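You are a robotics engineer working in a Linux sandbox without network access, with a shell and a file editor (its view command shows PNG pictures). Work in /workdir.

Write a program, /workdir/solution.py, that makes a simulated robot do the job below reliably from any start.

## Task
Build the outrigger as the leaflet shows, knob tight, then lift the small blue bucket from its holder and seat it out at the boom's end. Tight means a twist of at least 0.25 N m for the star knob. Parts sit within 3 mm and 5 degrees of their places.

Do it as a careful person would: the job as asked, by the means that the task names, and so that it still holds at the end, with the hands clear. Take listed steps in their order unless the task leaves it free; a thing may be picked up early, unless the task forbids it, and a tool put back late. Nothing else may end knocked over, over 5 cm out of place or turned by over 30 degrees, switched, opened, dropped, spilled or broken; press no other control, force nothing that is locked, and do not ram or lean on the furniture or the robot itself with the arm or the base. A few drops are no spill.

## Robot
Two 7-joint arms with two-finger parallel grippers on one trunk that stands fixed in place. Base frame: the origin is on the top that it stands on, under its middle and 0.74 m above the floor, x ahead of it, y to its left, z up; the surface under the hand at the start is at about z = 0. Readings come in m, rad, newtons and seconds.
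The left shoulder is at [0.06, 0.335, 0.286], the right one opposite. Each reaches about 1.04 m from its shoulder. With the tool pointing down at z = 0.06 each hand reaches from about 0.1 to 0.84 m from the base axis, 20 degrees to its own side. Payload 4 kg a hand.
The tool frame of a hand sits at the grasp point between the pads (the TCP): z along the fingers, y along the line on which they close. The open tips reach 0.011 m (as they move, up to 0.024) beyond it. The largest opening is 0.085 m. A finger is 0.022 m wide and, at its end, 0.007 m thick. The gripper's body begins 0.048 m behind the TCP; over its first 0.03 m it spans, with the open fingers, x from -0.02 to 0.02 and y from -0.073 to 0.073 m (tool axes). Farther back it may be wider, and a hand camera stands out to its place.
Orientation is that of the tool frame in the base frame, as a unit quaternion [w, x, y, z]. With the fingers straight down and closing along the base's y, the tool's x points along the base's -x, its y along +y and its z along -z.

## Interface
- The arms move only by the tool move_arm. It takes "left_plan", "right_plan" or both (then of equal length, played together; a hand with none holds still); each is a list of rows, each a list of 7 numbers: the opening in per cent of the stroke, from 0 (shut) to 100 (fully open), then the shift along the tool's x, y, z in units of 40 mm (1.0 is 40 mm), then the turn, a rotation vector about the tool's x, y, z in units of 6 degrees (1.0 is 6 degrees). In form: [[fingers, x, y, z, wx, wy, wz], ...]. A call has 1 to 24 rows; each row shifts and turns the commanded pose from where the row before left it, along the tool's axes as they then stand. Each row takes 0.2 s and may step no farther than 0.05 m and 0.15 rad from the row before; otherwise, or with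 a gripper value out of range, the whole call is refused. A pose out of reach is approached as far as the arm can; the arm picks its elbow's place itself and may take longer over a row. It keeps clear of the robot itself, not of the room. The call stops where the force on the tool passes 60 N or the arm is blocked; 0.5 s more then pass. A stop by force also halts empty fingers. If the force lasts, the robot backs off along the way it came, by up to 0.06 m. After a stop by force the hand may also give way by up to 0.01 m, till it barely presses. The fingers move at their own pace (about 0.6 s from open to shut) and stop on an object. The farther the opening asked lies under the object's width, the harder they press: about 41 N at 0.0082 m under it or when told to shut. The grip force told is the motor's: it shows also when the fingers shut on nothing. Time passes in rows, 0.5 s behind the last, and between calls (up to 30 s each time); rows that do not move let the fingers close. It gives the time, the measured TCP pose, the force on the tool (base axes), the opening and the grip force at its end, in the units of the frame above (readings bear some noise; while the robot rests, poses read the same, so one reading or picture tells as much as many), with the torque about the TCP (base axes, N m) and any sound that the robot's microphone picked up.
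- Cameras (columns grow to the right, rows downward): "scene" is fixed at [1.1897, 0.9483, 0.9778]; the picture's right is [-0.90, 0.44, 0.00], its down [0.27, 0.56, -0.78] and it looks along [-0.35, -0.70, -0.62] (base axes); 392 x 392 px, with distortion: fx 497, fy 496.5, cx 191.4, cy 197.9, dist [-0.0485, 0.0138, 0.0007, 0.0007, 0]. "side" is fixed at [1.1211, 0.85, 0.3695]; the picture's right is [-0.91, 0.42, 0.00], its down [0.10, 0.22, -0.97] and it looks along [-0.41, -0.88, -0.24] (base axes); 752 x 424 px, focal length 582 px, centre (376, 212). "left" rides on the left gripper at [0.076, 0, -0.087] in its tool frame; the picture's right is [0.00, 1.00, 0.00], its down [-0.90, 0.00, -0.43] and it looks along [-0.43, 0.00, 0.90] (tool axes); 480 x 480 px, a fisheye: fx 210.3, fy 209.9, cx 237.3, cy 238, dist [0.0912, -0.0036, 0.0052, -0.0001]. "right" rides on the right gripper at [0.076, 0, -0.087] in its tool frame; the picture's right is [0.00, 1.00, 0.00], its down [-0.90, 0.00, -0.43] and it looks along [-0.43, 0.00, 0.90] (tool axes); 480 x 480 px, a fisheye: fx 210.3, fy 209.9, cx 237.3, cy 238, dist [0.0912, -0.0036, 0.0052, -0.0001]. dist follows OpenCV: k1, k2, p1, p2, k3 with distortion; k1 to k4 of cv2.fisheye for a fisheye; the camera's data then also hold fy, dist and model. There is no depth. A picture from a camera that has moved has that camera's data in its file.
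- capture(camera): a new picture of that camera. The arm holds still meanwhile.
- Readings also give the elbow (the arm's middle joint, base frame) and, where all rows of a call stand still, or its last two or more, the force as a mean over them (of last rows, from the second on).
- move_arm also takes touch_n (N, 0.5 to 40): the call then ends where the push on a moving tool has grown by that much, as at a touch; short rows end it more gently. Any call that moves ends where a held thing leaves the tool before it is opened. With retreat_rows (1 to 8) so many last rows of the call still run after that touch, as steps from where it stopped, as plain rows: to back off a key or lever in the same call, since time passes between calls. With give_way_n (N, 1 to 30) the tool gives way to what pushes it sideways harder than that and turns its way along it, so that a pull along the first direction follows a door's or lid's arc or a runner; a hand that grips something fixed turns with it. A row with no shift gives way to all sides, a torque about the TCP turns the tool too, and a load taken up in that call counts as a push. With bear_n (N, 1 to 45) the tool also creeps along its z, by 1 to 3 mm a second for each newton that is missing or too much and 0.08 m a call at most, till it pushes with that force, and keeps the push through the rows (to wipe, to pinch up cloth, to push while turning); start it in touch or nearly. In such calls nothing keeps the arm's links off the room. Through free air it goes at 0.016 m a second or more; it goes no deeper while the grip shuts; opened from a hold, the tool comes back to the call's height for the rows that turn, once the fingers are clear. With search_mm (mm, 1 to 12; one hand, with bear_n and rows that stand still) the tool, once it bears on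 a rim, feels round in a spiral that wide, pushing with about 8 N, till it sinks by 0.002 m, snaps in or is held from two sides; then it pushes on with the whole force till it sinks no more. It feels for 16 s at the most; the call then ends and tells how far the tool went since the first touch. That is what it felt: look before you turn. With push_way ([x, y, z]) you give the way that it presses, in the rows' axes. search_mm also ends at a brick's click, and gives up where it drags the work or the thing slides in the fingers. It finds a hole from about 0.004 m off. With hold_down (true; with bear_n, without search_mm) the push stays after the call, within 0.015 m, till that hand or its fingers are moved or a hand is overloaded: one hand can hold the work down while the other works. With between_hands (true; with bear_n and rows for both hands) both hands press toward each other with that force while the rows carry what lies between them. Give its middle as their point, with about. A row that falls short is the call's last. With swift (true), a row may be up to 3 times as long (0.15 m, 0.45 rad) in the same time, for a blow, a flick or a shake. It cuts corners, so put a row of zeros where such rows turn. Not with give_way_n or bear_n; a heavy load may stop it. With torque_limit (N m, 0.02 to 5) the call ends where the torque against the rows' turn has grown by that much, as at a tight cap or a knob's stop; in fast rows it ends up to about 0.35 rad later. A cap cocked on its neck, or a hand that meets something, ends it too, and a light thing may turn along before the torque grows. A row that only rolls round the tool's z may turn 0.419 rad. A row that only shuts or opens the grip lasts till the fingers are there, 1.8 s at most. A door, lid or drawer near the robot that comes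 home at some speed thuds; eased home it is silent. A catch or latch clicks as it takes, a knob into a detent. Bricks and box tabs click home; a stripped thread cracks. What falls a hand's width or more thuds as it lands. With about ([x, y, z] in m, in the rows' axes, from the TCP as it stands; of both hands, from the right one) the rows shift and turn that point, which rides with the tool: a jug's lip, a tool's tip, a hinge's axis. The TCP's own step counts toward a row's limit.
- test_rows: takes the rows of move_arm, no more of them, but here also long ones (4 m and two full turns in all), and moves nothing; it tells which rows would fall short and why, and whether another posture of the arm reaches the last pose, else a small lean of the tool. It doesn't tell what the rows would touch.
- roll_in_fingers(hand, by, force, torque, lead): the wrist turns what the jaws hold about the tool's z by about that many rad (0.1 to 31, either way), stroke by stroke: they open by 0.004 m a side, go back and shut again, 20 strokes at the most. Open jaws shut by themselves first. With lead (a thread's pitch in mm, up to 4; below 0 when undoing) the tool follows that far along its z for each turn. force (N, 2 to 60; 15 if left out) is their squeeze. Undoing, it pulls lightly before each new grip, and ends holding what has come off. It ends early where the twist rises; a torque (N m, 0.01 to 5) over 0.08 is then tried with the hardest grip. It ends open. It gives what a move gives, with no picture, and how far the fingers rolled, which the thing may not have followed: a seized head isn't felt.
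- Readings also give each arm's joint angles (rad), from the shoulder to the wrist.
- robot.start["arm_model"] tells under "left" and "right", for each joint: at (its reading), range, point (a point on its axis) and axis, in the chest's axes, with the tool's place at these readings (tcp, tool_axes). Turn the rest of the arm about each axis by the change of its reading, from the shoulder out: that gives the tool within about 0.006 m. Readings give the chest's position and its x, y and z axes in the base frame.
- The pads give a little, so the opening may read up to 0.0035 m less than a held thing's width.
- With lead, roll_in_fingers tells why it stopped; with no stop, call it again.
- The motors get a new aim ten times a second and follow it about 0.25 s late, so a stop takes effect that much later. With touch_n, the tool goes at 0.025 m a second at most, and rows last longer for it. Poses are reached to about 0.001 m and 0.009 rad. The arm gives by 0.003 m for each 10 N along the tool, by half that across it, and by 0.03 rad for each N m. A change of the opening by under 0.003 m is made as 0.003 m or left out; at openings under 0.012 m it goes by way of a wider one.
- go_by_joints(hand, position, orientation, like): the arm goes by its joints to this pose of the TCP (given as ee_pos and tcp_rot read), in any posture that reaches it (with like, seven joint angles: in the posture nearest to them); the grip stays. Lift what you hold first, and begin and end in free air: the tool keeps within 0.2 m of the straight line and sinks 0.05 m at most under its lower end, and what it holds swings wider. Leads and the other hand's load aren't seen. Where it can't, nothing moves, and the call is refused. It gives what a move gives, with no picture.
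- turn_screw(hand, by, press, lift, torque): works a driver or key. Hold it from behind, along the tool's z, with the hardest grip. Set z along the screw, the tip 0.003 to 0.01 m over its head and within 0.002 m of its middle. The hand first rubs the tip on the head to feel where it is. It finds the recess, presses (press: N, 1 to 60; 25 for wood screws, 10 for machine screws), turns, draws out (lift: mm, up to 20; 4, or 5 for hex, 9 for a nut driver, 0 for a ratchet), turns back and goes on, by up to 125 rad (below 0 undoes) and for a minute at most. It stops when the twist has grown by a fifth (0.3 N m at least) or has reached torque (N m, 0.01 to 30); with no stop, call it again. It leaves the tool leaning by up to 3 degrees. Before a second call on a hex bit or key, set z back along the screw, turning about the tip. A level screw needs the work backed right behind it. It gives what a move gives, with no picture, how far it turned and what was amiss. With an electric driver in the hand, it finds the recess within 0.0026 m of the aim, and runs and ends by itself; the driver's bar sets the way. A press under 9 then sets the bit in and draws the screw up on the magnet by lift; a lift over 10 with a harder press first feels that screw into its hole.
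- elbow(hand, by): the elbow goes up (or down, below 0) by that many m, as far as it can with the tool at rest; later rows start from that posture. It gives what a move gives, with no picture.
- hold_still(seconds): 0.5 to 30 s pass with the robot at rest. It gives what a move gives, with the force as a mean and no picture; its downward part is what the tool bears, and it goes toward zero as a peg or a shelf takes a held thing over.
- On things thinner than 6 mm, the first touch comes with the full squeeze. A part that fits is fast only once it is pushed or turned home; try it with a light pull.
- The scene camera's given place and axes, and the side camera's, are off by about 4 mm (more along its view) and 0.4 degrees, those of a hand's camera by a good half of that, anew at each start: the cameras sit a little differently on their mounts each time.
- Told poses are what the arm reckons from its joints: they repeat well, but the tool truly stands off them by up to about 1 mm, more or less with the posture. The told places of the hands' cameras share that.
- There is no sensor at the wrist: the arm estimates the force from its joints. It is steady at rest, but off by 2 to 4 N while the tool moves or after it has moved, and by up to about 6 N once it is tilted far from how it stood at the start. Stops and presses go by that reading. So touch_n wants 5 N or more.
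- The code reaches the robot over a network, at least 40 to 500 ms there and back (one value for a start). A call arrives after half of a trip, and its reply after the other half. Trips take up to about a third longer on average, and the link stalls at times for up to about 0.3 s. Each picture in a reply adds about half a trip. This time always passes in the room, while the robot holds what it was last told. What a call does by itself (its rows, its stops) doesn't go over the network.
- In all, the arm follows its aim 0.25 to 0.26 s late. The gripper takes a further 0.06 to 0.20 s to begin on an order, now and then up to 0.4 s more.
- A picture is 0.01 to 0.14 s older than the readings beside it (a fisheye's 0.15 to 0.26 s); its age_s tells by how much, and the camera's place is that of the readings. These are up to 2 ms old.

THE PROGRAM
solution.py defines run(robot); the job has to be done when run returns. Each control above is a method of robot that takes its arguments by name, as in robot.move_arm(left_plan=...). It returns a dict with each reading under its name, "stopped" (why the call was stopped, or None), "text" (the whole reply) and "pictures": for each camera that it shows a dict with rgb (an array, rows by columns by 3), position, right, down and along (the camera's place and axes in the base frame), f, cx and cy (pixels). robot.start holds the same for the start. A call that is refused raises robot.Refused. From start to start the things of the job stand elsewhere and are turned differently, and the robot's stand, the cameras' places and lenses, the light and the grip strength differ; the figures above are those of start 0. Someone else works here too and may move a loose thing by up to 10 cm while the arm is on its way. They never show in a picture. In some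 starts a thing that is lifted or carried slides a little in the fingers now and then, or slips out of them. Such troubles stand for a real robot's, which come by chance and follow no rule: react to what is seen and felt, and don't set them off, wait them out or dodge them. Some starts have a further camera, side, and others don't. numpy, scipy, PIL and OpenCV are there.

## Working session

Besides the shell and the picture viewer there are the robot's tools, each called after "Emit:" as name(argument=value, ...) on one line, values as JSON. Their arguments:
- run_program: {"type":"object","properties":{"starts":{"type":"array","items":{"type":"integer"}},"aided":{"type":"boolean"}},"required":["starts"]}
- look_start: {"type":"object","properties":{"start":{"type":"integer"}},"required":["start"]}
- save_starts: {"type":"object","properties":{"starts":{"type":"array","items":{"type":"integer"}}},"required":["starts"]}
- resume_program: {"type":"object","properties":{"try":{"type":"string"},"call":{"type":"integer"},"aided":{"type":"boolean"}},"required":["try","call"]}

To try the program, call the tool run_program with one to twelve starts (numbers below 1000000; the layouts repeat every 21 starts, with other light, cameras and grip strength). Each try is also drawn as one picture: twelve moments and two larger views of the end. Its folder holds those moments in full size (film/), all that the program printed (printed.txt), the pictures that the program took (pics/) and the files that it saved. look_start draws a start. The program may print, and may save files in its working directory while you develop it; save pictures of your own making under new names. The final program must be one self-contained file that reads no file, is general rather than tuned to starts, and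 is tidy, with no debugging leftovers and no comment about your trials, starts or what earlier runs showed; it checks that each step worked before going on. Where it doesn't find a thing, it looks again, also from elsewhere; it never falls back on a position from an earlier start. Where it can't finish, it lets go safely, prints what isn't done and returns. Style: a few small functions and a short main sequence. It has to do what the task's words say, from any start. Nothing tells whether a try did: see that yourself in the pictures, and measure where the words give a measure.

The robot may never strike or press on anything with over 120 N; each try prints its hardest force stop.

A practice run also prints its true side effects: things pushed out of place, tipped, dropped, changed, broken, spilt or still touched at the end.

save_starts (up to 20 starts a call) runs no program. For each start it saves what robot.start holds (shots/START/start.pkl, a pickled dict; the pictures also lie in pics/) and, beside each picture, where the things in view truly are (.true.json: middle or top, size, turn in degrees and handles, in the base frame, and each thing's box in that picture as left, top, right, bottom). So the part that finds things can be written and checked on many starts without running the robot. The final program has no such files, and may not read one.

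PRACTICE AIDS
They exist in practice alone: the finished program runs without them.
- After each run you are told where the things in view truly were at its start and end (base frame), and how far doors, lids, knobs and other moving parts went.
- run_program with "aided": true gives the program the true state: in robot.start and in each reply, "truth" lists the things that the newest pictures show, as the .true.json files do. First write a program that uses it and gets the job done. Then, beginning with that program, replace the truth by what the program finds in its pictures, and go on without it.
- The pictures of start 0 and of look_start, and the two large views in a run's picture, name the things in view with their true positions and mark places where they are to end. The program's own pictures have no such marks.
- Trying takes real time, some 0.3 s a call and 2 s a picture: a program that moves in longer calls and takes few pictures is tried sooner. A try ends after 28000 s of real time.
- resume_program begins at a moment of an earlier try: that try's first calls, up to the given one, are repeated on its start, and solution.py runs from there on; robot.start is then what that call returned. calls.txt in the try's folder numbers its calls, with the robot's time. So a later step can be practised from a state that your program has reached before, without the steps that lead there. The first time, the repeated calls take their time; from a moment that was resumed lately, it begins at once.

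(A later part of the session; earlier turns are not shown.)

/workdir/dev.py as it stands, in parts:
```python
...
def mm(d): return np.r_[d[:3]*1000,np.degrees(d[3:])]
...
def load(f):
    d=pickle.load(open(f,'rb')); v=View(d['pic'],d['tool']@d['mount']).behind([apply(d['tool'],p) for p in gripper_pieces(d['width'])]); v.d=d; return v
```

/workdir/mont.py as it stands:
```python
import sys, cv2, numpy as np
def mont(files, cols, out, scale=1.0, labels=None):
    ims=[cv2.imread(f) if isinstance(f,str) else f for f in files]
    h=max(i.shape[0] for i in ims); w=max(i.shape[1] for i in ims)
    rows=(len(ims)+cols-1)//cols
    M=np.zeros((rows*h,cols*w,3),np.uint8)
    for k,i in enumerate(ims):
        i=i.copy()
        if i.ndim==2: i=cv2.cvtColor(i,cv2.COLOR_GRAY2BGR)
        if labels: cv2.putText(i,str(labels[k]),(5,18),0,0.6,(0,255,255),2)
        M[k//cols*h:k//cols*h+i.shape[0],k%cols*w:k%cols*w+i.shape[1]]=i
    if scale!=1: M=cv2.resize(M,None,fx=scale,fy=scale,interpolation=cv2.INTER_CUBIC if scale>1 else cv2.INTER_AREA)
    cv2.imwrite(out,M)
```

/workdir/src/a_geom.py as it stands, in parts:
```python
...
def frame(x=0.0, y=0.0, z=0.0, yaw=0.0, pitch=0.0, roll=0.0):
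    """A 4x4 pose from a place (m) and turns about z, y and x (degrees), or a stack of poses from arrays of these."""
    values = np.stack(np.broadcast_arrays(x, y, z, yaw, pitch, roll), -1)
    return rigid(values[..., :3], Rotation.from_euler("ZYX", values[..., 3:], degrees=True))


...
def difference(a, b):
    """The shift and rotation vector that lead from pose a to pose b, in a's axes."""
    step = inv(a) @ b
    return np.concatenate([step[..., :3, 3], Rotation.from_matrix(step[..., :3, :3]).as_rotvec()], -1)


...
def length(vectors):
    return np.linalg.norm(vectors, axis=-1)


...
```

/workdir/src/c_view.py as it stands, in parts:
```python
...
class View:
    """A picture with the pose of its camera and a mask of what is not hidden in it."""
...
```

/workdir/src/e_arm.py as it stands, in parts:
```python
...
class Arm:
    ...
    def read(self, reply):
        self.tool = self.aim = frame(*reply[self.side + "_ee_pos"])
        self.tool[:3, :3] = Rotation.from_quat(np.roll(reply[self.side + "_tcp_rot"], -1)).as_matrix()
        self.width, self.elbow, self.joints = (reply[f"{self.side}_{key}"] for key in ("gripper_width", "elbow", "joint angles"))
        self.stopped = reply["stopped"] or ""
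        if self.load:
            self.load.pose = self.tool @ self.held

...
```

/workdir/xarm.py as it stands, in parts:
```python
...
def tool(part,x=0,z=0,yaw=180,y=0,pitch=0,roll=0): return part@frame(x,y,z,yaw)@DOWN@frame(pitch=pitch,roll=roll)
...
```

```bash
cd /workdir && cat > t73.py <<'EOF'
from dev import *
# how far the picture's told place differs from the pose used, less the start's constant offset
for d in sorted(glob.glob('runs/03[38]_start*')):
    rows=[]
    for f in sorted(glob.glob(d+'/fit*.pkl')):
        p,T,c,name,before,pose=pickle.load(open(f,'rb'))
        rows.append((f[-9:],name,mm(difference(T,View(p).pose))))
    if not rows: continue
    E=np.array([r[2] for r in rows])
    n=np.array([(length(E[:,:3]-e[:3])<0.3).sum() for e in E])
    for r,k in zip(rows,n):
        if k<3: print(d,r[0],r[1],min((r[2]-e for e,m in zip(E,n) if m>=3),key=lambda e:length(e[:3])))
EOF
python3 t73.py; cat runs/038_start2023/pics/004_*.json 2>/dev/null | head -40 | tr -d '\n ' | cut -c1-600
```

```text
runs/033_start1008 fit01.pkl riser [-0.89  1.22  0.34 -0.01  0.11  0.1 ]
runs/033_start1008 fit04.pkl plate [-0.74  1.47  0.29  0.04  0.08  0.02]
runs/033_start1008 fit05.pkl riser [-1.06  0.98  0.3  -0.04  0.1   0.17]
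runs/033_start1008 fit06.pkl boom [-0.22  0.43 -0.31 -0.01  0.01 -0.06]
runs/033_start1008 fit07.pkl boom [0.09 1.6  0.39 0.16 0.06 0.16]
runs/033_start1008 fit10.pkl boom [-0.16 -0.21 -0.25 -0.08  0.04 -0.  ]
runs/033_start1008 fit14.pkl boom [-0.32  0.12 -0.08 -0.04 -0.    0.03]
runs/033_start1008 fit19.pkl knob [-0.1   0.75  0.17  0.11  0.02 -0.02]
runs/033_start1008 fit22.pkl plate [ 0.24  1.08  0.27  0.01  0.02 -0.03]
runs/033_start1008 fit23.pkl knob [ 0.28  1.25  0.33  0.07 -0.03  0.06]
runs/033_start1008 fit24.pkl cross [ 0.46 -0.14 -0.11  0.06  0.13  0.03]
runs/033_start1008 fit27.pkl boom [ 0.18 -0.39 -0.25 -0.06 -0.07  0.1 ]
runs/033_start1008 fit28.pkl cross [ 0.65 -0.29  0.04 -0.    0.07  0.07]
runs/033_start1008 fit33.pkl sleeve [-0.08 -0.01  0.46 -0.08  0.01 -0.05]
runs/033_start1008 fit37.pkl cross [-0.34  0.2   0.09 -0.    0.03 -0.05]
runs/033_start1008 fit38.pkl sleeve [-0.18 -0.16  0.29 -0.04  0.03 -0.07]
runs/033_start1008 fit39.pkl sleeve [ 0.17 -0.27  0.44 -0.04  0.03 -0.1 ]
runs/033_start1008 fit42.pkl cross [-0.5   0.3   0.45 -0.05  0.07  0.07]
runs/033_start1008 fit43.pkl sleeve [-0.56  0.53  0.83  0.01  0.08  0.15]
runs/033_start1008 fit44.pkl sleeve [-0.18  1.22 -0.23  0.12  0.04  0.05]
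runs/033_start1008 fit47.pkl cross [ 0.42  1.14  0.01  0.09 -0.06 -0.01]
runs/033_start1008 fit48.pkl sleeve [-0.02  0.99  0.19  0.13 -0.01  0.19]
runs/033_start1008 fit49.pkl bucket [ 0.01  0.31  0.05  0.01  0.03 -0.01]
runs/033_start1008 fit52.pkl cross [ 0.29  0.44  0.02 -0.03 -0.03 -0.01]
runs/033_start1008 fit53.pkl bucket [ 0.29  0.46  0.08 -0.02 -0.01  0.04]
runs/033_start1010 fit04.pkl plate [ 0.12  0.23  0.17  0.07 -0.12  0.01]
runs/033_start1010 fit14.pkl boom [ 0.    0.07  0.2   0.01 -0.06  0.02]
runs/033_start1010 fit15.pkl knob [ 0.12  0.63  0.14 -0.01 -0.14  0.09]
runs/033_start1010 fit18.pkl knob [ 0.23  1.34  0.03 -0.02 -0.07  0.09]
runs/033_start1010 fit19.pkl knob [-0.55 -0.11 -0.15 -0.03  0.06 -0.04]
runs/033_start1010 fit24.pkl cross [-0.91 -0.64 -0.44  0.04  0.04 -0.01]
runs/033_start1010 fit27.pkl boom [-0.23 -0.06 -0.21  0.01  0.06 -0.04]
runs/033_start1010 fit28.pkl cross [ 0.03  0.01 -0.2  -0.06 -0.09 -0.01]
runs/033_start1010 fit34.pkl sleeve [ 0.12 -0.06  0.22 -0.04 -0.12 -0.02]
runs/033_start1010 fit37.pkl cross [ 0.01 -0.21 -0.29 -0.05  0.07  0.16]
runs/033_start1010 fit39.pkl sleeve [ 0.39 -0.36 -0.14 -0.06 -0.05  0.08]
runs/033_start1010 fit43.pkl sleeve [ 0.   -0.32  0.19  0.01  0.02  0.16]
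runs/033_start1010 fit44.pkl sleeve [ 0.58 -0.44 -0.63  0.05  0.02 -0.06]
runs/033_start1010 fit49.pkl bucket [ 0.26 -1.2  -0.44 -0.04 -0.03  0.1 ]
runs/033_start1010 fit52.pkl cross [ 0.24 -1.07 -0.56 -0.06 -0.02  0.02]
runs/033_start1010 fit53.pkl bucket [ 0.29 -0.69 -0.33  0.06 -0.06  0.03]
runs/033_start1011 fit01.pkl riser [ 0.17 -0.33  0.26 -0.09 -0.02 -0.06]
runs/033_start1011 fit08.pkl riser [-0.04  0.17  0.28 -0.05  0.08  0.17]
runs/033_start1011 fit23.pkl riser [-0.2   0.18 -0.04  0.04  0.1   0.15]
runs/033_start1011 fit29.pkl riser [-0.04  0.    0.41 -0.02  0.11  0.11]
runs/033_start1011 fit44.pkl riser [-0.37 -0.39  0.3  -0.09  0.1   0.06]
runs/033_start1012 fit01.pkl riser [ 0.05 -0.24 -0.34 -0.07 -0.1  -0.01]
runs/033_start1012 fit04.pkl plate [ 0.49  0.13 -0.22  0.03 -0.04  0.  ]
runs/033_start1012 fit05.pkl riser [ 0.22 -0.01 -0.02 -0.02 -0.06  0.01]
runs/033_start1012 fit06.pkl boom [0.72 0.5  0.25 0.   0.1  0.06]
runs/033_start1012 fit09.pkl plate [ 0.26  0.44 -0.31  0.09 -0.06  0.01]
runs/033_start1012 fit10.pkl boom [-0.28  0.23  1.28 -0.19  0.19 -0.11]
runs/033_start1012 fit16.pkl cross [ 0.5   0.6  -0.09  0.12  0.05 -0.11]
runs/033_start1012 fit20.pkl cross [-0.04  0.3   0.12  0.02 -0.07 -0.02]
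runs/033_start1012 fit25.pkl sleeve [-0.02  0.08 -0.25 -0.02  0.04  0.09]
runs/033_start1012 fit26.pkl sleeve [-0.35  0.77  1.76 -0.14  0.15 -0.19]
runs/033_start1012 fit29.pkl cross [-0.08  0.32  1.85 -0.16  0.17 -0.19]
runs/033_start1012 fit30.pkl sleeve [ 0.01  0.3   1.56 -0.2   0.15 -0.2 ]
runs/033_start1012 fit31.pkl sleeve [ 0.17  0.64  1.62 -0.14  0.07 -0.22]
runs/033_start1012 fit34.pkl cross [-0.12  0.66  1.44 -0.1   0.22 -0.19]
runs/033_start1012 fit35.pkl sleeve [ 0.42  0.27  1.59 -0.2   0.09 -0.24]
runs/033_start1012 fit44.pkl cross [ 0.7  -0.02  0.22  0.05 -0.1   0.03]
runs/033_start1012 fit45.pkl bucket [ 0.02  0.26  0.02  0.14 -0.04 -0.07]
runs/033_start1013 fit01.pkl cross [ 0.2  -0.67 -0.12 -0.16  0.07 -0.08]
runs/033_start1013 fit05.pkl plate [ 0.97  1.12  0.48  0.01 -0.07 -0.09]
runs/033_start1013 fit06.pkl riser [ 1.34  1.04  0.23  0.04 -0.07 -0.03]
runs/033_start1013 fit10.pkl plate [ 0.11 -0.06 -0.16  0.05  0.01 -0.03]
runs/033_start1013 fit11.pkl boom [ 1.19  0.96  0.33 -0.04 -0.09  0.04]
runs/033_start1013 fit12.pkl knob [ 0.82 -0.74 -0.62 -0.02 -0.07  0.08]
runs/033_start1013 fit16.pkl knob [ 0.07 -0.28  0.23 -0.08  0.02  0.06]
runs/033_start1013 fit17.pkl cross [ 0.09 -0.06 -0.32  0.   -0.04  0.06]
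runs/033_start1013 fit21.pkl cross [-0.2   0.08  0.11 -0.01  0.05 -0.01]
runs/033_start1013 fit22.pkl sleeve [ 0.24 -0.22 -0.46  0.01  0.06  0.02]
runs/033_start1013 fit30.pkl cross [-0.03 -0.21  0.09 -0.08  0.08 -0.03]
runs/033_start1013 fit31.pkl sleeve [-0.   -0.06  0.38 -0.09  0.1  -0.07]
runs/033_start1013 fit32.pkl sleeve [ 0.08 -0.14 -0.11  0.05  0.05  0.02]
runs/033_start1013 fit35.pkl cross [-0.19 -0.21 -0.26 -0.05  0.09  0.04]
runs/033_start1013 fit36.pkl sleeve [-0.18 -0.33 -0.01 -0.01  0.03  0.04]
runs/033_start1013 fit37.pkl sleeve [ 0.32  0.18  0.39 -0.1   0.04 -0.04]
runs/033_start1013 fit42.pkl bucket [ 0.56 -0.85 -0.99 -0.07  0.07 -0.02]
runs/033_start1013 fit45.pkl cross [ 0.95 -0.99 -0.59 -0.11  0.05 -0.07]
runs/033_start1013 fit46.pkl bucket [ 1.04 -0.88 -0.84 -0.1   0.09 -0.03]
runs/033_start1017 fit04.pkl sleeve [-0.36  0.13  0.19  0.03 -0.09 -0.  ]
runs/033_start1017 fit05.pkl riser [ 0.28 -0.15  0.04  0.06 -0.02 -0.07]
runs/033_start1017 fit08.pkl plate [-0.03  0.02 -0.32 -0.06  0.03  0.  ]
runs/033_start1017 fit10.pkl sleeve [ 0.08  0.07 -0.07  0.02 -0.12 -0.01]
runs/033_start1017 fit22.pkl plate [ 0.17 -0.2   0.12 -0.06  0.   -0.15]
runs/033_start1017 fit34.pkl sleeve [ 0.67 -0.38 -0.49  0.09  0.07  0.05]
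runs/033_start1017 fit39.pkl sleeve [-0.28  0.14 -0.18  0.02 -0.12  0.08]
runs/033_start1017 fit44.pkl sleeve [ 0.65 -0.39 -0.14 -0.09  0.02  0.03]
runs/033_start1017 fit47.pkl cross [ 0.14 -0.18  0.18 -0.1   0.02  0.02]
runs/033_start1018 fit01.pkl riser [-2.73 -4.06 -5.54 -0.14 -0.12  0.06]
runs/033_start1018 fit02.pkl riser [-3.82 -3.75 -4.87 -0.25 -0.14  0.07]
runs/033_start1018 fit08.pkl plate [-0.01 -0.21 -0.03 -0.01 -0.01 -0.07]
runs/033_start1018 fit10.pkl boom [ 0.16 -0.04 -0.08  0.01 -0.02 -0.01]
runs/033_start1018 fit13.pkl plate [-0.03  0.14  0.1  -0.05  0.06 -0.04]
runs/033_start1018 fit14.pkl boom [-3.67 -2.02 -4.11 -0.35 -0.04 -0.02]
runs/033_start1018 fit15.pkl knob [-4.43 -1.84 -4.62 -0.28 -0.13  0.13]
runs/033_start1018 fit18.pkl plate [-4.57 -2.46 -5.03 -0.31 -0.15  0.08]
runs/033_start1018 fit19.pkl knob [-4.18 -2.48 -4.7  -0.32 -0.22 -0.05]
runs/033_start1018 fit20.pkl sleeve [-0.81 -0.05 -0.22  0.01  0.07  0.04]
runs/033_start1018 fit24.pkl cross [-0.27  0.09 -0.39  0.07  0.11 -0.08]
runs/033_start1018 fit27.pkl boom [-0.78 -0.33 -0.27 -0.07 -0.01 -0.02]
runs/033_start1018 fit28.pkl cross [-1.24 -0.79 -0.56 -0.15  0.   -0.06]
runs/033_start1018 fit29.pkl sleeve [-0.21  0.27 -0.3  -0.03  0.02 -0.02]
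runs/033_start1018 fit32.pkl cross [-0.5   0.01  0.16 -0.05 -0.01  0.  ]
runs/033_start1018 fit33.pkl sleeve [-0.35 -0.37  0.29 -0.12 -0.    0.01]
runs/033_start1018 fit37.pkl cross [-0.15 -0.19  0.27 -0.06 -0.03  0.01]
runs/033_start1018 fit38.pkl sleeve [-0.32  0.03 -0.16  0.03 -0.06  0.01]
runs/033_start1018 fit39.pkl sleeve [ 0.4   0.03 -0.23  0.07 -0.   -0.06]
runs/033_start1018 fit43.pkl sleeve [-0.11  0.12  0.36 -0.06  0.01 -0.03]
runs/033_start1018 fit44.pkl sleeve [-3.83 -3.97 -5.31 -0.2  -0.15  0.05]
runs/033_start1018 fit47.pkl cross [-4.   -3.97 -5.03 -0.24 -0.12  0.03]
runs/033_start1018 fit48.pkl sleeve [-3.6  -4.03 -4.82 -0.21 -0.16  0.01]
runs/033_start1018 fit49.pkl bucket [-1.04 -1.06 -0.6  -0.07  0.02  0.05]
runs/033_start1018 fit52.pkl cross [-0.94 -0.94 -0.45 -0.13  0.08  0.07]
runs/033_start1018 fit53.pkl bucket [-0.77 -1.26 -0.53 -0.15 -0.06  0.05]
runs/033_start1020 fit01.pkl riser [ 0.22  0.21 -0.35  0.01 -0.06 -0.05]
runs/033_start1020 fit05.pkl riser [ 0.08  0.25  0.03  0.11 -0.12 -0.06]
runs/033_start1020 fit06.pkl cross [-0.2   0.1   0.28  0.06 -0.02 -0.  ]
runs/033_start1020 fit09.pkl cross [ 0.16  0.86  0.63 -0.12  0.02 -0.03]
runs/033_start1020 fit10.pkl boom [ 0.31  1.34  0.24 -0.05 -0.1   0.02]
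runs/033_start1020 fit11.pkl boom [ 0.41  0.1  -0.15  0.08 -0.1  -0.08]
runs/033_start1020 fit14.pkl boom [-1.54  0.32 -0.29 -0.03  0.05 -0.07]
runs/033_start1020 fit17.pkl plate [ 0.23  1.12  0.65 -0.06  0.02 -0.1 ]
runs/033_start1020 fit18.pkl boom [-0.29 -0.01  0.16 -0.    0.07 -0.11]
runs/033_start1020 fit19.pkl knob [-0.61 -0.22 -0.16  0.01  0.01 -0.  ]
runs/033_start1020 fit23.pkl knob [-0.31 -0.2  -0.11 -0.01  0.07 -0.05]
runs/033_start1020 fit24.pkl cross [ 0.37  0.8   0.29 -0.02  0.03  0.  ]
runs/033_start1020 fit29.pkl sleeve [-0.06  0.48  0.32 -0.05  0.08  0.03]
runs/033_start1020 fit32.pkl cross [ 0.08  0.3   0.13 -0.   -0.11 -0.06]
runs/033_start1020 fit34.pkl sleeve [-0.64  0.07  0.11 -0.   -0.04 -0.15]
runs/033_start1020 fit36.pkl sleeve [-0.32  0.36  0.08  0.06 -0.   -0.04]
runs/033_start1020 fit37.pkl sleeve [ 0.12  0.03 -0.11 -0.01  0.1  -0.04]
runs/033_start1020 fit42.pkl sleeve [ 0.47 -0.89 -0.86 -0.05 -0.16  0.03]
runs/033_start1020 fit45.pkl cross [ 0.5  -0.48 -0.95 -0.03 -0.03  0.06]
runs/033_start1020 fit46.pkl sleeve [ 0.65 -0.83 -0.47 -0.01 -0.09 -0.02]
runs/033_start1020 fit47.pkl sleeve [-1.84 -0.41 -0.13 -0.04  0.04  0.06]
runs/033_start1020 fit51.pkl sleeve [ 0.11 -0.27  0.01 -0.05 -0.09 -0.05]
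runs/033_start1020 fit52.pkl bucket [-1.2   0.09  0.2   0.02 -0.01  0.03]
runs/033_start1020 fit55.pkl cross [-1.04  0.32  0.39  0.01  0.    0.02]
runs/033_start1020 fit56.pkl bucket [-1.54  0.21  0.27  0.02  0.06 -0.04]
runs/033_start1026 fit05.pkl riser [ 0.49  0.21  0.1   0.07 -0.06 -0.03]
runs/033_start1026 fit08.pkl plate [ 0.54  0.46 -0.01  0.1  -0.02 -0.07]
runs/033_start1026 fit09.pkl riser [ 0.56 -0.02 -0.13 -0.13 -0.07  0.02]
runs/033_start1026 fit10.pkl sleeve [-0.22 -0.17 -0.14  0.04  0.   -0.03]
runs/033_start1026 fit21.pkl plate [ 0.29 -0.01 -0.03  0.04 -0.08  0.05]
runs/033_start1026 fit22.pkl boom [-0.16 -0.12  0.09  0.06 -0.02 -0.09]
runs/033_start1026 fit23.pkl knob [-0.61  0.09 -0.25  0.02 -0.   -0.08]
runs/033_start1026 fit26.pkl plate [-0.62  0.13 -0.11  0.09  0.02  0.03]
runs/033_start1026 fit27.pkl knob [-0.56  0.11 -0.03  0.09 -0.04 -0.03]
runs/033_start1026 fit28.pkl cross [-2.52  1.52  1.59 -0.17 -0.16  0.07]
runs/033_start1026 fit31.pkl boom [-3.1   1.71  2.02 -0.2  -0.27  0.05]
runs/033_start1026 fit32.pkl cross [-3.27  1.63  2.25 -0.23 -0.14  0.06]
runs/033_start1026 fit33.pkl sleeve [-0.01 -0.17  0.27 -0.02  0.06  0.11]
runs/033_start1026 fit41.pkl cross [-0.29  0.04 -0.02 -0.1  -0.01 -0.07]
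runs/033_start1026 fit43.pkl sleeve [-3.2   2.05  1.84 -0.17 -0.24 -0.02]
runs/033_start1026 fit46.pkl cross [-2.73  1.56  1.64 -0.13 -0.2   0.02]
runs/033_start1026 fit47.pkl sleeve [-2.38  1.32  2.26 -0.17 -0.22  0.01]
runs/033_start1026 fit51.pkl cross [ 0.08 -0.05  0.23 -0.05 -0.09 -0.08]
runs/033_start1027 fit09.pkl plate [-0.06 -0.29 -0.2  -0.04 -0.    0.07]
runs/033_start1027 fit14.pkl plate [ 0.02  0.19 -0.03  0.02  0.04 -0.01]
runs/033_start1027 fit15.pkl knob [ 0.46  0.03  0.06  0.01 -0.02 -0.05]
runs/033_start1027 fit26.pkl sleeve [ 1.03  0.96 -0.26  0.03 -0.13  0.01]
runs/033_start1027 fit29.pkl cross [-0.25 -0.24 -0.14 -0.05  0.03 -0.04]
runs/033_start1027 fit30.pkl sleeve [-0.16  0.34 -0.37  0.05  0.01 -0.01]
runs/033_start1027 fit31.pkl sleeve [-0.14 -0.69 -0.08  0.01  0.07 -0.05]
runs/033_start1027 fit35.pkl sleeve [-0.1  -0.37 -0.09 -0.03  0.09  0.1 ]
runs/033_start1027 fit36.pkl sleeve [ 1.32 -1.14  0.11  0.14  0.07  0.01]
runs/033_start1027 fit39.pkl cross [ 0.13 -0.47 -0.02  0.11  0.11 -0.05]
runs/033_start1027 fit40.pkl sleeve [ 0.32 -0.73  0.1   0.02 -0.04  0.08]
runs/033_start1027 fit41.pkl bucket [ 1.15  0.17 -0.06 -0.05  0.16 -0.03]
runs/033_start1027 fit44.pkl cross [ 1.17  0.52 -0.11  0.01  0.01 -0.05]
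runs/033_start1027 fit45.pkl bucket [1.5  0.57 0.05 0.04 0.12 0.04]
runs/033_start1028 fit02.pkl sleeve [ 0.43  0.   -0.04 -0.04  0.01  0.06]
runs/033_start1028 fit03.pkl riser [-0.06 -0.14 -0.17 -0.07  0.07  0.1 ]
runs/033_start1028 fit06.pkl plate [0.76 0.75 0.51 0.05 0.09 0.05]
runs/033_start1028 fit07.pkl riser [ 1.01  0.69  0.32 -0.06  0.03  0.14]
runs/033_start1028 fit08.pkl boom [-1.06  0.69  0.94 -0.2   0.08  0.13]
runs/033_start1028 fit09.pkl boom [-0.16 -0.11  0.23 -0.05 -0.08 -0.  ]
runs/033_start1028 fit17.pkl boom [-0.04  0.04  0.26 -0.01 -0.02 -0.11]
runs/033_start1028 fit18.pkl boom [-0.99  0.82  0.95 -0.25  0.07  0.16]
runs/033_start1028 fit19.pkl boom [-0.08 -0.11 -0.04 -0.01 -0.    0.02]
runs/033_start1028 fit24.pkl boom [ 0.07  0.12  0.01 -0.11  0.01 -0.  ]
runs/038_start1011 fit04.pkl plate [ 0.14 -0.06  0.25  0.02  0.01  0.  ]
runs/038_start1011 fit05.pkl riser [-0.12  0.09 -0.12  0.01  0.03  0.09]
runs/038_start1011 fit06.pkl boom [ 0.24  0.12 -0.2  -0.01  0.04  0.05]
runs/038_start1011 fit09.pkl boom [-0.06  0.49 -0.07 -0.04 -0.07 -0.13]
runs/038_start1011 fit10.pkl boom [-0.11  0.21 -0.14 -0.06 -0.01 -0.03]
runs/038_start1011 fit14.pkl boom [ 0.3  -0.01 -0.12 -0.05 -0.03 -0.03]
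runs/038_start1011 fit15.pkl knob [ 0.23  0.01  0.19  0.07  0.04 -0.01]
runs/038_start1011 fit19.pkl knob [ 0.39  0.13  0.15  0.05 -0.07 -0.  ]
runs/038_start1011 fit20.pkl sleeve [-0.32 -0.47 -0.19  0.   -0.15 -0.06]
runs/038_start1011 fit23.pkl sleeve [ 0.06  0.04  0.11  0.02 -0.15 -0.01]
runs/038_start1011 fit24.pkl cross [ 1.06  0.94 -2.49  0.24 -0.05  0.18]
runs/038_start1011 fit27.pkl boom [ 0.93  0.41 -2.7   0.2  -0.09  0.27]
runs/038_start1011 fit28.pkl cross [ 0.76  0.33 -2.59  0.13 -0.04  0.23]
runs/038_start1011 fit29.pkl sleeve [-0.18 -0.16 -0.01 -0.02 -0.   -0.12]
runs/038_start1011 fit32.pkl cross [ 0.   -0.06 -0.26  0.06 -0.05  0.02]
runs/038_start1011 fit33.pkl sleeve [-0.08 -0.24  0.09  0.09  0.04 -0.07]
runs/038_start1011 fit34.pkl sleeve [ 0.45  0.33 -2.88  0.2   0.02  0.21]
runs/038_start1011 fit37.pkl cross [-0.13  0.03 -3.04  0.17  0.01  0.29]
runs/038_start1011 fit38.pkl sleeve [ 0.58 -0.04 -2.68  0.21 -0.01  0.28]
runs/038_start1011 fit39.pkl sleeve [ 0.55  0.24 -2.37  0.14  0.03  0.2 ]
runs/038_start1011 fit42.pkl cross [-0.25  0.11 -2.57  0.24 -0.01  0.24]
runs/038_start1011 fit43.pkl sleeve [ 0.03  0.16 -2.66  0.26  0.03  0.24]
< truncated lines 207-214 >
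... 0.05 -0.07]
runs/038_start1014 fit15.pkl boom [ 0.72 -0.39 -0.22  0.06  0.03  0.03]
runs/038_start1014 fit24.pkl sleeve [-0.12  0.29  0.05  0.12  0.06  0.03]
runs/038_start1014 fit33.pkl cross [ 0.15  0.08 -0.19 -0.08 -0.   -0.01]
runs/038_start1014 fit34.pkl sleeve [ 0.18  0.15  0.11  0.06 -0.14 -0.07]
runs/038_start1014 fit35.pkl sleeve [ 0.13 -0.04 -0.18  0.01 -0.05 -0.05]
runs/038_start1014 fit44.pkl sleeve [ 0.12 -0.13  0.02 -0.04 -0.06 -0.02]
runs/038_start1014 fit48.pkl sleeve [-0.22 -0.01  0.05 -0.03 -0.05 -0.04]
runs/038_start1014 fit49.pkl sleeve [ 0.05 -0.05 -0.28  0.02 -0.11  0.02]
runs/038_start1014 fit52.pkl cross [ 0.71 -0.25  0.02  0.01  0.06 -0.07]
runs/038_start1014 fit53.pkl sleeve [ 0.74 -0.65 -0.14  0.02 -0.02 -0.11]
runs/038_start1014 fit54.pkl bucket [ 0.66  0.19 -0.21  0.11  0.05 -0.08]
runs/038_start1014 fit57.pkl cross [ 0.39 -0.16 -0.3  -0.06  0.06 -0.09]
runs/038_start1014 fit58.pkl bucket [ 0.28 -0.11 -0.05 -0.01  0.02 -0.1 ]
runs/038_start1015 fit01.pkl riser [ 0.36 -0.37 -0.41 -0.01 -0.07 -0.09]
runs/038_start1015 fit04.pkl plate [ 0.38 -0.57 -0.54  0.02 -0.14 -0.12]
runs/038_start1015 fit05.pkl riser [ 0.12 -0.67 -0.26  0.03  0.03 -0.01]
runs/038_start1015 fit06.pkl sleeve [ 2.22 -1.04 -6.25 -0.03 -0.34 -0.1 ]
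runs/038_start1015 fit09.pkl sleeve [ 2.69 -1.06 -6.02 -0.04 -0.38 -0.01]
runs/038_start1015 fit17.pkl plate [0.15 0.02 0.15 0.11 0.11 0.06]
runs/038_start1015 fit28.pkl cross [ 2.72 -1.22 -6.16  0.01 -0.37 -0.09]
runs/038_start1015 fit31.pkl boom [ 2.22 -0.38 -5.88 -0.13 -0.31 -0.14]
runs/038_start1015 fit32.pkl cross [ 2.5  -0.74 -6.16 -0.06 -0.35 -0.06]
runs/038_start1015 fit37.pkl sleeve [ 0.12 -0.2  -0.29 -0.01 -0.09 -0.03]
runs/038_start1015 fit38.pkl sleeve [-0.32 -0.15 -0.18 -0.03  0.05  0.12]
runs/038_start1015 fit42.pkl sleeve [ 0.12 -0.22 -0.06  0.05 -0.03  0.01]
runs/038_start1015 fit43.pkl sleeve [ 0.01 -0.28 -0.08 -0.01 -0.04  0.05]
runs/038_start1015 fit48.pkl sleeve [ 0.45  0.23 -0.01  0.11 -0.08  0.08]
runs/038_start1015 fit53.pkl bucket [-0.01 -0.3   0.02 -0.08  0.05  0.02]
runs/038_start1015 fit56.pkl cross [-0.05 -0.16  0.32 -0.1   0.03 -0.03]
runs/038_start1015 fit57.pkl bucket [-0.28 -0.01  0.08  0.02 -0.01 -0.04]
runs/038_start1021 fit04.pkl sleeve [-0.18 -0.26  0.18 -0.03 -0.02 -0.  ]
runs/038_start1021 it120.pkl strip [ 0.08 -0.23 -0.18 -0.07  0.02 -0.04]
runs/038_start1021 it133.pkl plate [-0.06  0.16  0.23  0.05 -0.03 -0.01]
runs/038_start1021 it147.pkl sleeve [-0.09 -0.02  0.24 -0.02 -0.02  0.05]
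runs/038_start1021 it156.pkl riser [ 1.09 -0.67 -0.34 -0.11 -0.12 -0.04]
runs/038_start1021 it165.pkl sleeve [ 0.12 -0.01  0.19  0.01 -0.1  -0.05]
runs/038_start1021 it167.pkl sleeve [ 0.24  0.2   0.03 -0.08  0.01 -0.14]
runs/038_start1021 it171.pkl strip [-0.   -0.22 -0.16  0.09 -0.13 -0.03]
runs/038_start1021 it189.pkl sleeve [-0.15  0.28  0.    0.02  0.06 -0.03]
runs/038_start1021 fit19.pkl riser [ 0.71 -0.57 -0.21 -0.16 -0.05 -0.01]
runs/038_start1021 it204.pkl plate [ 0.3  -0.03  0.2   0.09 -0.01 -0.1 ]
runs/038_start1021 it208.pkl plate [-0.05 -0.13  0.49 -0.1  -0.09 -0.03]
runs/038_start1021 it229.pkl riser [-0.83 -0.46  0.14 -0.05 -0.06 -0.02]
runs/038_start1021 it254.pkl riser [ 0.07 -0.15 -0.35  0.05  0.03  0.04]
runs/038_start1021 it257.pkl plate [ 0.12 -0.04 -0.28  0.04  0.12  0.01]
runs/038_start1021 fit46.pkl plate [ 0.21 -0.19 -0.09 -0.01 -0.09 -0.02]
runs/038_start1021 fit68.pkl riser [ 1.04 -0.5  -0.46 -0.11  0.01  0.02]
runs/038_start1025 fit01.pkl riser [-0.55  0.58  0.42 -0.11  0.06  0.06]
runs/038_start1025 fit04.pkl plate [-0.72  0.51  0.48 -0.14 -0.    0.08]
runs/038_start1025 fit05.pkl riser [-0.88  0.26  0.35 -0.15  0.15  0.09]
runs/038_start1025 fit09.pkl cross [ 0.11 -0.17  0.22  0.04 -0.01  0.09]
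runs/038_start1025 fit10.pkl boom [-1.02 -0.66 -0.83 -0.12  0.09 -0.  ]
runs/038_start1025 fit13.pkl boom [-1.56  0.23  0.82 -0.17  0.04  0.06]
runs/038_start1025 fit14.pkl boom [-1.65  0.35  0.36 -0.13  0.19  0.1 ]
runs/038_start1025 fit17.pkl plate [-1.11 -0.88 -0.34 -0.2   0.11 -0.06]
runs/038_start1025 fit18.pkl boom [-1.13 -1.11 -0.18 -0.18  0.07  0.01]
runs/038_start1025 fit19.pkl knob [-0.28  0.2  -0.26  0.05  0.1   0.1 ]
runs/038_start1025 fit21.pkl knob [ 0.26  0.39  0.18 -0.01  0.12  0.02]
runs/038_start1025 fit24.pkl knob [ 0.19 -0.09 -0.09 -0.03 -0.    0.05]
runs/038_start1025 fit27.pkl plate [-0.04 -0.26  0.09 -0.07  0.07 -0.06]
runs/038_start1025 fit32.pkl boom [ 0.19 -0.06 -0.29  0.   -0.08 -0.07]
runs/038_start1025 fit34.pkl sleeve [ 0.39 -0.1  -0.09 -0.08 -0.01  0.01]
runs/038_start1025 fit37.pkl cross [-0.05  0.03  0.22 -0.02 -0.01 -0.01]
runs/038_start1025 fit39.pkl sleeve [ 0.12 -0.36 -0.09  0.06  0.03  0.06]
runs/038_start1025 fit44.pkl sleeve [ 0.12  0.06 -0.12  0.03 -0.1   0.09]
runs/038_start1025 fit47.pkl cross [ 0.24  0.16  0.17 -0.07 -0.09 -0.02]
runs/038_start1025 fit49.pkl sleeve [ 0.06 -0.25 -0.28 -0.1  -0.01  0.07]
runs/038_start1025 fit52.pkl cross [-0.23  0.05 -0.06 -0.1   0.    0.03]
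runs/038_start1025 fit53.pkl sleeve [-0.54  0.09 -0.23 -0.03 -0.06 -0.07]
runs/038_start1025 fit54.pkl bucket [-0.35 -0.53 -0.59 -0.09 -0.02  0.01]
runs/038_start1025 fit57.pkl cross [-0.65 -0.87 -0.69 -0.11  0.04  0.08]
runs/038_start1025 fit58.pkl bucket [-0.77 -0.74 -0.48 -0.09  0.03 -0.02]
runs/038_start1026 fit01.pkl sleeve [-0.11  0.01 -0.47 -0.04  0.   -0.02]
runs/038_start1026 fit04.pkl sleeve [ 0.3  -0.16 -0.26  0.02 -0.14 -0.11]
runs/038_start1026 fit05.pkl riser [ 0.65  0.05 -0.06  0.05 -0.08 -0.13]
runs/038_start1026 fit09.pkl riser [ 0.61  0.23 -0.3   0.02  0.02 -0.08]
runs/038_start1026 fit14.pkl sleeve [ 0.07  0.13 -0.39  0.08 -0.06 -0.16]
runs/038_start1026 fit22.pkl boom [-0.13  0.19 -0.02 -0.01 -0.04 -0.02]
runs/038_start1026 fit27.pkl knob [-0.01 -0.2  -0.19  0.06 -0.1  -0.08]
runs/038_start1026 fit30.pkl plate [-0.15  0.24 -0.11  0.06  0.01 -0.12]
runs/038_start1026 fit32.pkl cross [ 0.34 -0.42  0.1  -0.07  0.08 -0.01]
runs/038_start1026 fit36.pkl cross [-0.18 -0.04 -0.19  0.07  0.1  -0.01]
runs/038_start1026 fit41.pkl sleeve [-0.07 -0.26  0.12 -0.    0.06 -0.04]
runs/038_start1026 fit42.pkl sleeve [ 0.41  0.39 -0.48  0.01 -0.06 -0.12]
runs/038_start1026 fit47.pkl sleeve [-0.22  0.31 -0.02 -0.1  -0.03 -0.04]
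runs/038_start1026 fit51.pkl sleeve [ 0.26 -0.44 -0.13 -0.05 -0.01 -0.04]
runs/038_start1028 fit05.pkl plate [ 1.    0.69  0.37  0.04  0.03 -0.11]
runs/038_start1028 fit06.pkl riser [ 1.09  0.6   0.69 -0.01  0.04 -0.1 ]
runs/038_start1028 fit17.pkl boom [ 0.12  0.12  0.25 -0.02 -0.13 -0.05]
runs/038_start1028 fit22.pkl sleeve [ 0.27 -0.1  -0.01 -0.04 -0.08  0.05]
runs/038_start1028 fit26.pkl plate [-0.16 -0.24 -0.05  0.03  0.01  0.1 ]
runs/038_start1028 fit27.pkl knob [ 0.03 -0.22  0.24  0.07 -0.   -0.04]
runs/038_start1028 fit31.pkl sleeve [-0.28 -0.24 -0.02 -0.03  0.01 -0.01]
runs/038_start1028 fit32.pkl cross [-0.89  0.   -0.3   0.13 -0.15 -0.11]
runs/038_start1028 fit35.pkl boom [-0.56 -0.23  0.21  0.1  -0.1  -0.08]
runs/038_start1028 fit36.pkl cross [-0.19  0.04 -0.17  0.15 -0.21 -0.01]
runs/038_start1028 fit42.pkl sleeve [-0.76 -0.31 -0.12  0.04 -0.1  -0.09]
runs/038_start1028 fit47.pkl sleeve [-1.1  -0.38 -0.32  0.15 -0.07 -0.11]
runs/038_start1028 fit52.pkl sleeve [-0.19  0.36 -0.16  0.1  -0.08 -0.04]
runs/038_start1028 fit55.pkl cross [ 0.24  0.48 -0.18  0.08 -0.02 -0.12]
runs/038_start1028 fit57.pkl bucket [ 0.14 -0.33  0.    0.05 -0.14 -0.1 ]
runs/038_start2023 fit01.pkl riser [-0.45  0.02 -0.04 -0.09 -0.05  0.11]
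runs/038_start2023 fit04.pkl plate [-0.62  0.06  0.24 -0.11 -0.13 -0.04]
runs/038_start2023 fit05.pkl riser [-0.47  0.11  0.19 -0.01 -0.12 -0.01]
runs/038_start2023 fit06.pkl sleeve [-5.09  0.4   2.86 -0.05 -0.01  0.38]
runs/038_start2023 fit09.pkl sleeve [-5.11  0.24  3.34 -0.08 -0.02  0.42]
runs/038_start2023 fit10.pkl boom [-0.11  0.01 -0.2  -0.   -0.05  0.  ]
runs/038_start2023 fit14.pkl boom [ 0.18  0.3   0.22  0.07 -0.02  0.1 ]
runs/038_start2023 fit18.pkl boom [ 0.03 -0.05  0.31  0.07 -0.01  0.01]
runs/038_start2023 fit27.pkl plate [-0.14  0.16  0.38  0.09 -0.05  0.08]
runs/038_start2023 fit33.pkl cross [-4.71  0.42  3.17 -0.04 -0.08  0.4 ]
runs/038_start2023 fit36.pkl boom [-4.18  0.26  2.92 -0.01 -0.07  0.41]
runs/038_start2023 fit37.pkl cross [-4.52  0.18  2.93 -0.06 -0.04  0.55]
runs/038_start2023 fit41.pkl cross [-0.28  0.15 -0.19  0.03  0.02  0.03]
runs/038_start2023 fit42.pkl sleeve [ 0.14 -0.13  0.08  0.01 -0.05  0.14]
runs/038_start2023 fit47.pkl sleeve [-0.23 -0.06  0.32  0.11 -0.08 -0.01]
runs/038_start2023 fit52.pkl sleeve [ 0.25 -0.12  0.29 -0.1   0.13 -0.02]
runs/038_start2023 fit56.pkl sleeve [ 0.23  0.15 -0.01 -0.03 -0.02  0.01]
runs/038_start2023 fit57.pkl sleeve [-0.28  0.04 -0.11 -0.04 -0.1   0.03]
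runs/038_start2023 fit61.pkl sleeve [-4.49  0.43  3.12  0.   -0.06  0.35]
runs/038_start2023 fit64.pkl cross [-2.89  0.29  1.87 -0.08 -0.13  0.28]
runs/038_start2023 fit65.pkl sleeve [-3.12  0.14  1.72 -0.05 -0.05  0.32]
runs/038_start2023 fit66.pkl sleeve [ 0.32 -0.09  0.18 -0.    0.05  0.09]
runs/038_start2023 fit71.pkl bucket [ 0.39  0.01  0.05  0.07 -0.02 -0.08]
runs/038_start2031 fit01.pkl riser [ 2.41  0.32  0.11  0.05  0.02 -0.  ]
runs/038_start2031 fit04.pkl plate [ 0.15 -0.17  0.18 -0.1   0.07 -0.07]
runs/038_start2031 fit05.pkl riser [-0.06  0.05  0.35 -0.04  0.04 -0.12]
runs/038_start2031 fit09.pkl plate [-0.18 -0.07  0.02 -0.06  0.03  0.1 ]
runs/038_start2031 fit10.pkl boom [ 2.51 -1.53 -0.82  0.    0.03  0.04]
runs/038_start2031 fit11.pkl knob [ 1.94  0.57  0.12 -0.05  0.02 -0.05]
runs/038_start2031 fit14.pkl plate [ 1.4   0.21  0.43 -0.07  0.08 -0.04]
runs/038_start2031 fit15.pkl knob [ 1.48  0.5   0.67 -0.03  0.05 -0.04]
runs/038_start2031 fit16.pkl cross [ 0.13 -0.08  0.19  0.07  0.03 -0.08]
runs/038_start2031 fit19.pkl boom [ 0.18  0.94  0.42 -0.11  0.01 -0.06]
runs/038_start2031 fit20.pkl cross [-0.19  0.63  0.45 -0.11  0.08 -0.04]
runs/038_start2031 fit21.pkl sleeve [ 0.12 -0.22 -0.23 -0.02 -0.11 -0.02]
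runs/038_start2031 fit25.pkl sleeve [-0.16  0.13  0.   -0.1   0.03 -0.16]
runs/038_start2031 fit31.pkl sleeve [-0.07  0.24 -0.12  0.02  0.03 -0.03]
runs/038_start2031 fit39.pkl cross [ 0.27 -0.    0.18  0.07  0.03  0.03]
runs/038_start2031 fit40.pkl sleeve [-0.17 -0.4   0.06 -0.15  0.05 -0.12]
runs/038_start2031 fit41.pkl bucket [-0.25 -0.35 -0.07 -0.04  0.07  0.01]
runs/038_start2031 fit44.pkl cross [-0.16  0.07 -0.1   0.05  0.01 -0.13]
runs/038_start2036 fit01.pkl riser [-0.13 -0.92 -0.84  0.08 -0.07 -0.06]
runs/038_start2036 fit04.pkl plate [ 0.94 -1.38 -0.76  0.03 -0.05 -0.04]
runs/038_start2036 fit05.pkl riser [ 0.81 -1.31 -0.76  0.1  -0.03 -0.06]
runs/038_start2036 fit08.pkl boom [-0.35  0.08 -0.4   0.04 -0.04 -0.02]
runs/038_start2036 fit11.pkl boom [ 1.29 -0.57 -0.56  0.14 -0.08 -0.05]
runs/038_start2036 fit12.pkl boom [ 1.51 -0.21 -0.38  0.14 -0.11  0.04]
runs/038_start2036 fit15.pkl plate [ 0.11 -0.25  0.28  0.07 -0.14 -0.  ]
runs/038_start2036 fit17.pkl knob [ 0.43 -1.36 -0.61 -0.   -0.13  0.01]
runs/038_start2036 fit20.pkl plate [-0.1  -1.64 -0.56 -0.   -0.14 -0.03]
runs/038_start2036 fit21.pkl knob [ 0.3  -1.37 -0.7  -0.03 -0.09 -0.01]
runs/038_start2036 fit26.pkl cross [-0.18  0.2  -0.18 -0.01  0.    0.  ]
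runs/038_start2036 fit30.pkl cross [ 0.05 -0.09 -0.15 -0.03  0.05  0.12]
runs/038_start2036 fit31.pkl sleeve [-0.01 -0.13 -0.24 -0.02  0.02  0.14]
runs/038_start2036 fit41.pkl sleeve [0.11 0.19 0.1  0.07 0.07 0.05]
runs/038_start2036 fit51.pkl bucket [-0.7  -0.01  0.02  0.01 -0.01 -0.11]
runs/038_start2057 fit04.pkl plate [-0.94  0.7  -0.06 -0.04  0.08  0.01]
runs/038_start2057 fit05.pkl riser [-0.38  0.26  0.17 -0.06 -0.03 -0.05]
runs/038_start2057 fit08.pkl boom [ 0.03 -0.1  -0.06  0.04  0.03 -0.04]
runs/038_start2057 fit09.pkl boom [-0.25 -0.02  0.05  0.03  0.11 -0.05]
runs/038_start2057 fit12.pkl boom [-0.59  0.44 -0.04 -0.03  0.09 -0.03]
runs/038_start2057 fit15.pkl boom [-0.02 -0.52  0.24 -0.    0.02  0.13]
runs/038_start2057 fit16.pkl boom [-1.14 -0.16 -0.04 -0.06  0.04 -0.05]
runs/038_start2057 fit19.pkl plate [-0.26  0.25 -0.17  0.    0.06  0.  ]
runs/038_start2057 fit26.pkl sleeve [-0.13  0.4  -0.14  0.06 -0.03  0.08]
runs/038_start2057 fit30.pkl cross [-0.13  0.13 -0.44  0.03  0.07 -0.03]
runs/038_start2057 fit34.pkl cross [ 0.06  0.15 -0.13 -0.05  0.    0.07]
runs/038_start2057 fit43.pkl cross [-0.02  0.09 -0.45  0.05  0.11  0.05]
runs/038_start2057 fit48.pkl sleeve [ 0.6  -0.01 -0.43 -0.06 -0.05  0.05]
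runs/038_start2057 fit52.pkl sleeve [-0.    0.17  0.06  0.04  0.09  0.06]
runs/038_start2057 fit56.pkl cross [-0.29 -0.11 -0.11 -0.01  0.01 -0.03]
runs/038_start2057 fit58.pkl bucket [ 0.05 -0.34 -0.14  0.02 -0.13 -0.08]
runs/038_start2057 fit62.pkl bucket [-0.07  0.    0.17 -0.07  0.07 -0.05]
runs/038_start2061 fit02.pkl riser [-0.    0.36 -0.17  0.09  0.   -0.1 ]
runs/038_start2061 fit05.pkl plate [-0.18  0.12 -0.13  0.06 -0.03 -0.03]
runs/038_start2061 fit07.pkl boom [ 0.24 -0.08  0.11  0.01  0.02  0.02]
runs/038_start2061 fit10.pkl boom [ 0.76  0.17  0.17 -0.02  0.   -0.  ]
runs/038_start2061 fit11.pkl boom [ 0.77 -0.03  0.06 -0.09 -0.05  0.07]
runs/038_start2061 fit14.pkl plate [ 1.84 -0.42 -0.   -0.03  0.1   0.01]
runs/038_start2061 fit15.pkl boom [ 1.78 -0.51  0.05 -0.04 -0.03  0.01]
runs/038_start2061 fit16.pkl knob [ 0.27 -0.01  0.02 -0.11  0.    0.03]
runs/038_start2061 fit19.pkl plate [ 0.28 -0.26  0.21 -0.04 -0.02  0.01]
runs/038_start2061 fit20.pkl knob [-0.2  -0.35  0.27 -0.11  0.01  0.03]
runs/038_start2061 fit21.pkl sleeve [ 0.08  0.66  0.11  0.02 -0.05 -0.02]
runs/038_start2061 fit24.pkl sleeve [ 0.11 -0.34  0.39 -0.1  -0.06  0.05]
runs/038_start2061 fit25.pkl cross [ 0.35  0.71  0.55  0.05 -0.03  0.03]
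runs/038_start2061 fit29.pkl cross [ 0.24 -0.01  0.1   0.05  0.01 -0.03]
runs/038_start2061 fit30.pkl sleeve [-0.36 -0.34 -0.45 -0.07 -0.01 -0.02]
runs/038_start2061 fit33.pkl cross [-0.4  -0.31 -0.16 -0.01  0.01  0.01]
runs/038_start2061 fit34.pkl sleeve [-0.13 -0.22 -0.06 -0.02 -0.1  -0.01]
runs/038_start2061 fit38.pkl cross [-0.8  -0.13  0.07  0.02 -0.02 -0.03]
runs/038_start2061 fit39.pkl sleeve [-0.67 -0.56  0.13 -0.02  0.04  0.02]
runs/038_start2061 fit40.pkl sleeve [-0.48  0.2   0.11  0.09  0.06  0.02]
runs/038_start2061 fit43.pkl cross [-0.9  -0.44  0.07  0.03 -0.01 -0.05]
runs/038_start2061 fit44.pkl sleeve [-0.72 -0.36  0.35  0.05 -0.   -0.04]
runs/038_start2061 fit48.pkl cross [-0.2   0.05  0.13 -0.   -0.06 -0.03]
runs/038_start2061 fit49.pkl sleeve [-0.19 -0.31  0.25  0.01 -0.05 -0.  ]
runs/038_start2061 fit50.pkl bucket [ 1.06 -0.11 -0.18  0.03  0.06  0.08]
runs/038_start2061 fit53.pkl cross [ 0.92 -0.63 -0.28 -0.13  0.13  0.04]
runs/038_start2061 fit54.pkl bucket [ 1.15 -0.31  0.06 -0.06  0.01  0.02]
{"position":[0.6872,-0.4422,0.4082],"right":[-0.1787,-0.9839,0.0034],"down":[-0.8899,0.163,0.4261],"along":[-0.4198,0.0731,-0.9047],"f":210.3,"cx":237.3,"cy":238.0,"fy":209.9,"dist":[0.0912,-0.0036,0.0052,-0.0001],"model":"fisheye","age_s":0.252}
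```

```bash
cd /workdir && cat > t74.py <<'EOF'
from dev import *
import re
R=[]
for d in sorted(glob.glob('runs/03[38]_start*')):
    if '1021' in d and '038' in d: continue
    L=open(d+'/log.txt').read(); m=re.search(r'find_plate \[([^\]]*)\]',L)
    if not m: continue
    yaw=float(m.group(1).split()[5]); A=frame(yaw=yaw)[:3,:3]
    for f in sorted(glob.glob(d+'/hold*.pkl')):
        k=int(f.split('hold')[-1][:-4]); p,T,tool,w,name,before,held=pickle.load(open(f,'rb'))
        m=re.search(r'hold\[%d\].*ERR \[([^\]]*)\]'%k,L)
        if not m or name in('bucket','boom'): continue
        e=A@np.array(m.group(1).split(),float); dd=(View(p).pose[:3,3]-(tool@CAMERA_MOUNT)[:3,3])*1000
        if length(e)<5: R.append([*e,*dd,np.degrees(np.arccos(-tool[2,2])),hash(d+str(round((inv(tool)@T)[2,3],4)))%1000])
R=np.array(R); print(len(R),'err std',R[:,:3].std(0),'mean',R[:,:3].mean(0),'diff std',R[:,3:6].std(0),R[:,3:6].mean(0))
print(np.corrcoef(R[:,:6].T)[:3,3:])
for lo,hi in((0,5),(5,25),(25,45),(45,90)):
    s=(R[:,6]>=lo)&(R[:,6]<hi); print(lo,hi,s.sum(),np.sqrt((R[s,:6]**2).mean(0)))
for g in np.unique(R[:,7])[:4]:
    print(R[R[:,7]==g][:8,:7].round(1))
EOF
python3 t74.py
```

```text
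332 err std [0.53 0.53 0.76] mean [-0.04 -0.   -0.27] diff std [0.9  0.66 0.53] [0.01 0.04 0.06]
[[-0.06  0.07 -0.01]
 [ 0.03 -0.13 -0.13]
 [-0.02 -0.02 -0.16]]
0 5 224 [0.52 0.49 0.76 0.89 0.66 0.53]
5 25 92 [0.55 0.52 0.7  0.91 0.63 0.51]
25 45 9 [0.51 0.61 2.09 1.   0.79 0.57]
45 90 4 [0.73 1.62 0.53 0.95 0.69 0.57]
[[-0.4  0.5  0.1 -0.3 -1.1 -0.3  0.3]
 [-0.3 -0.3  0.1 -0.7 -1.1 -0.5  0.2]
 [ 0.   0.3  0.7 -0.5 -0.8 -0.3  0.3]
 [ 0.3 -0.3  0.2 -0.5 -0.8 -0.4  0.3]]
[[-0.5  0.1 -0.8  1.1  0.2  0.6  0.1]
 [ 0.3 -0.1 -1.   1.2  0.3  0.6  0.4]
 [ 0.6  0.6  1.8  0.9  0.3  0.3  9.9]
 [ 0.1  0.8  1.9  1.2 -0.1  0.6  9.9]
 [ 0.1 -0.4 -0.4  0.8  0.2  0.5  0.3]
 [-0.2 -0.1 -0.6  1.3  0.2  0.5  0.4]
 [-0.4 -0.8 -0.1  0.8  0.3  0.4  0.1]
 [-0.3  0.5 -0.5  1.  -0.3  0.4  0.2]]
[[-0.1  1.3 -0.2 -0.5 -0.8  0.5 15.1]
 [-0.8  0.4 -0.2 -0.7 -0.9  0.7 14.4]
 [-1.6  0.8 -0.5 -0.5 -1.1  0.5  0.2]
 [-0.8  1.1 -0.7 -0.7 -1.   0.5  0.4]
 [-1.1  0.9 -0.3 -0.7 -1.1  0.6  0.2]
 [-1.2  0.2 -0.8 -0.5 -0.7  0.6  0.2]]
[[-0.2 -0.6 -1.1  0.7  0.5  0.8  0.3]
 [-0.1 -1.  -1.6  0.5  0.4  0.5  0.4]
 [-0.  -0.5 -1.5  0.5  0.4  0.5  0.4]
 [ 0.3 -1.  -1.6  0.6  0.3  0.8  0.5]
 [-0.  -0.4 -0.1  0.6  0.3  0.4  0.1]
 [ 0.1 -0.2 -0.4  0.5  0.7  0.7  0.4]
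 [ 0.8 -0.2  0.8  0.5  0.7  0.4  9.8]
 [ 0.5 -0.   0.6  0.4  0.7  0.8 10.2]]/workdir/t74.py:14: RuntimeWarning: invalid value encountered in arccos
  if length(e)<5: R.append([*e,*dd,np.degrees(np.arccos(-tool[2,2])),hash(d+str(round((inv(tool)@T)[2,3],4)))%1000])
```

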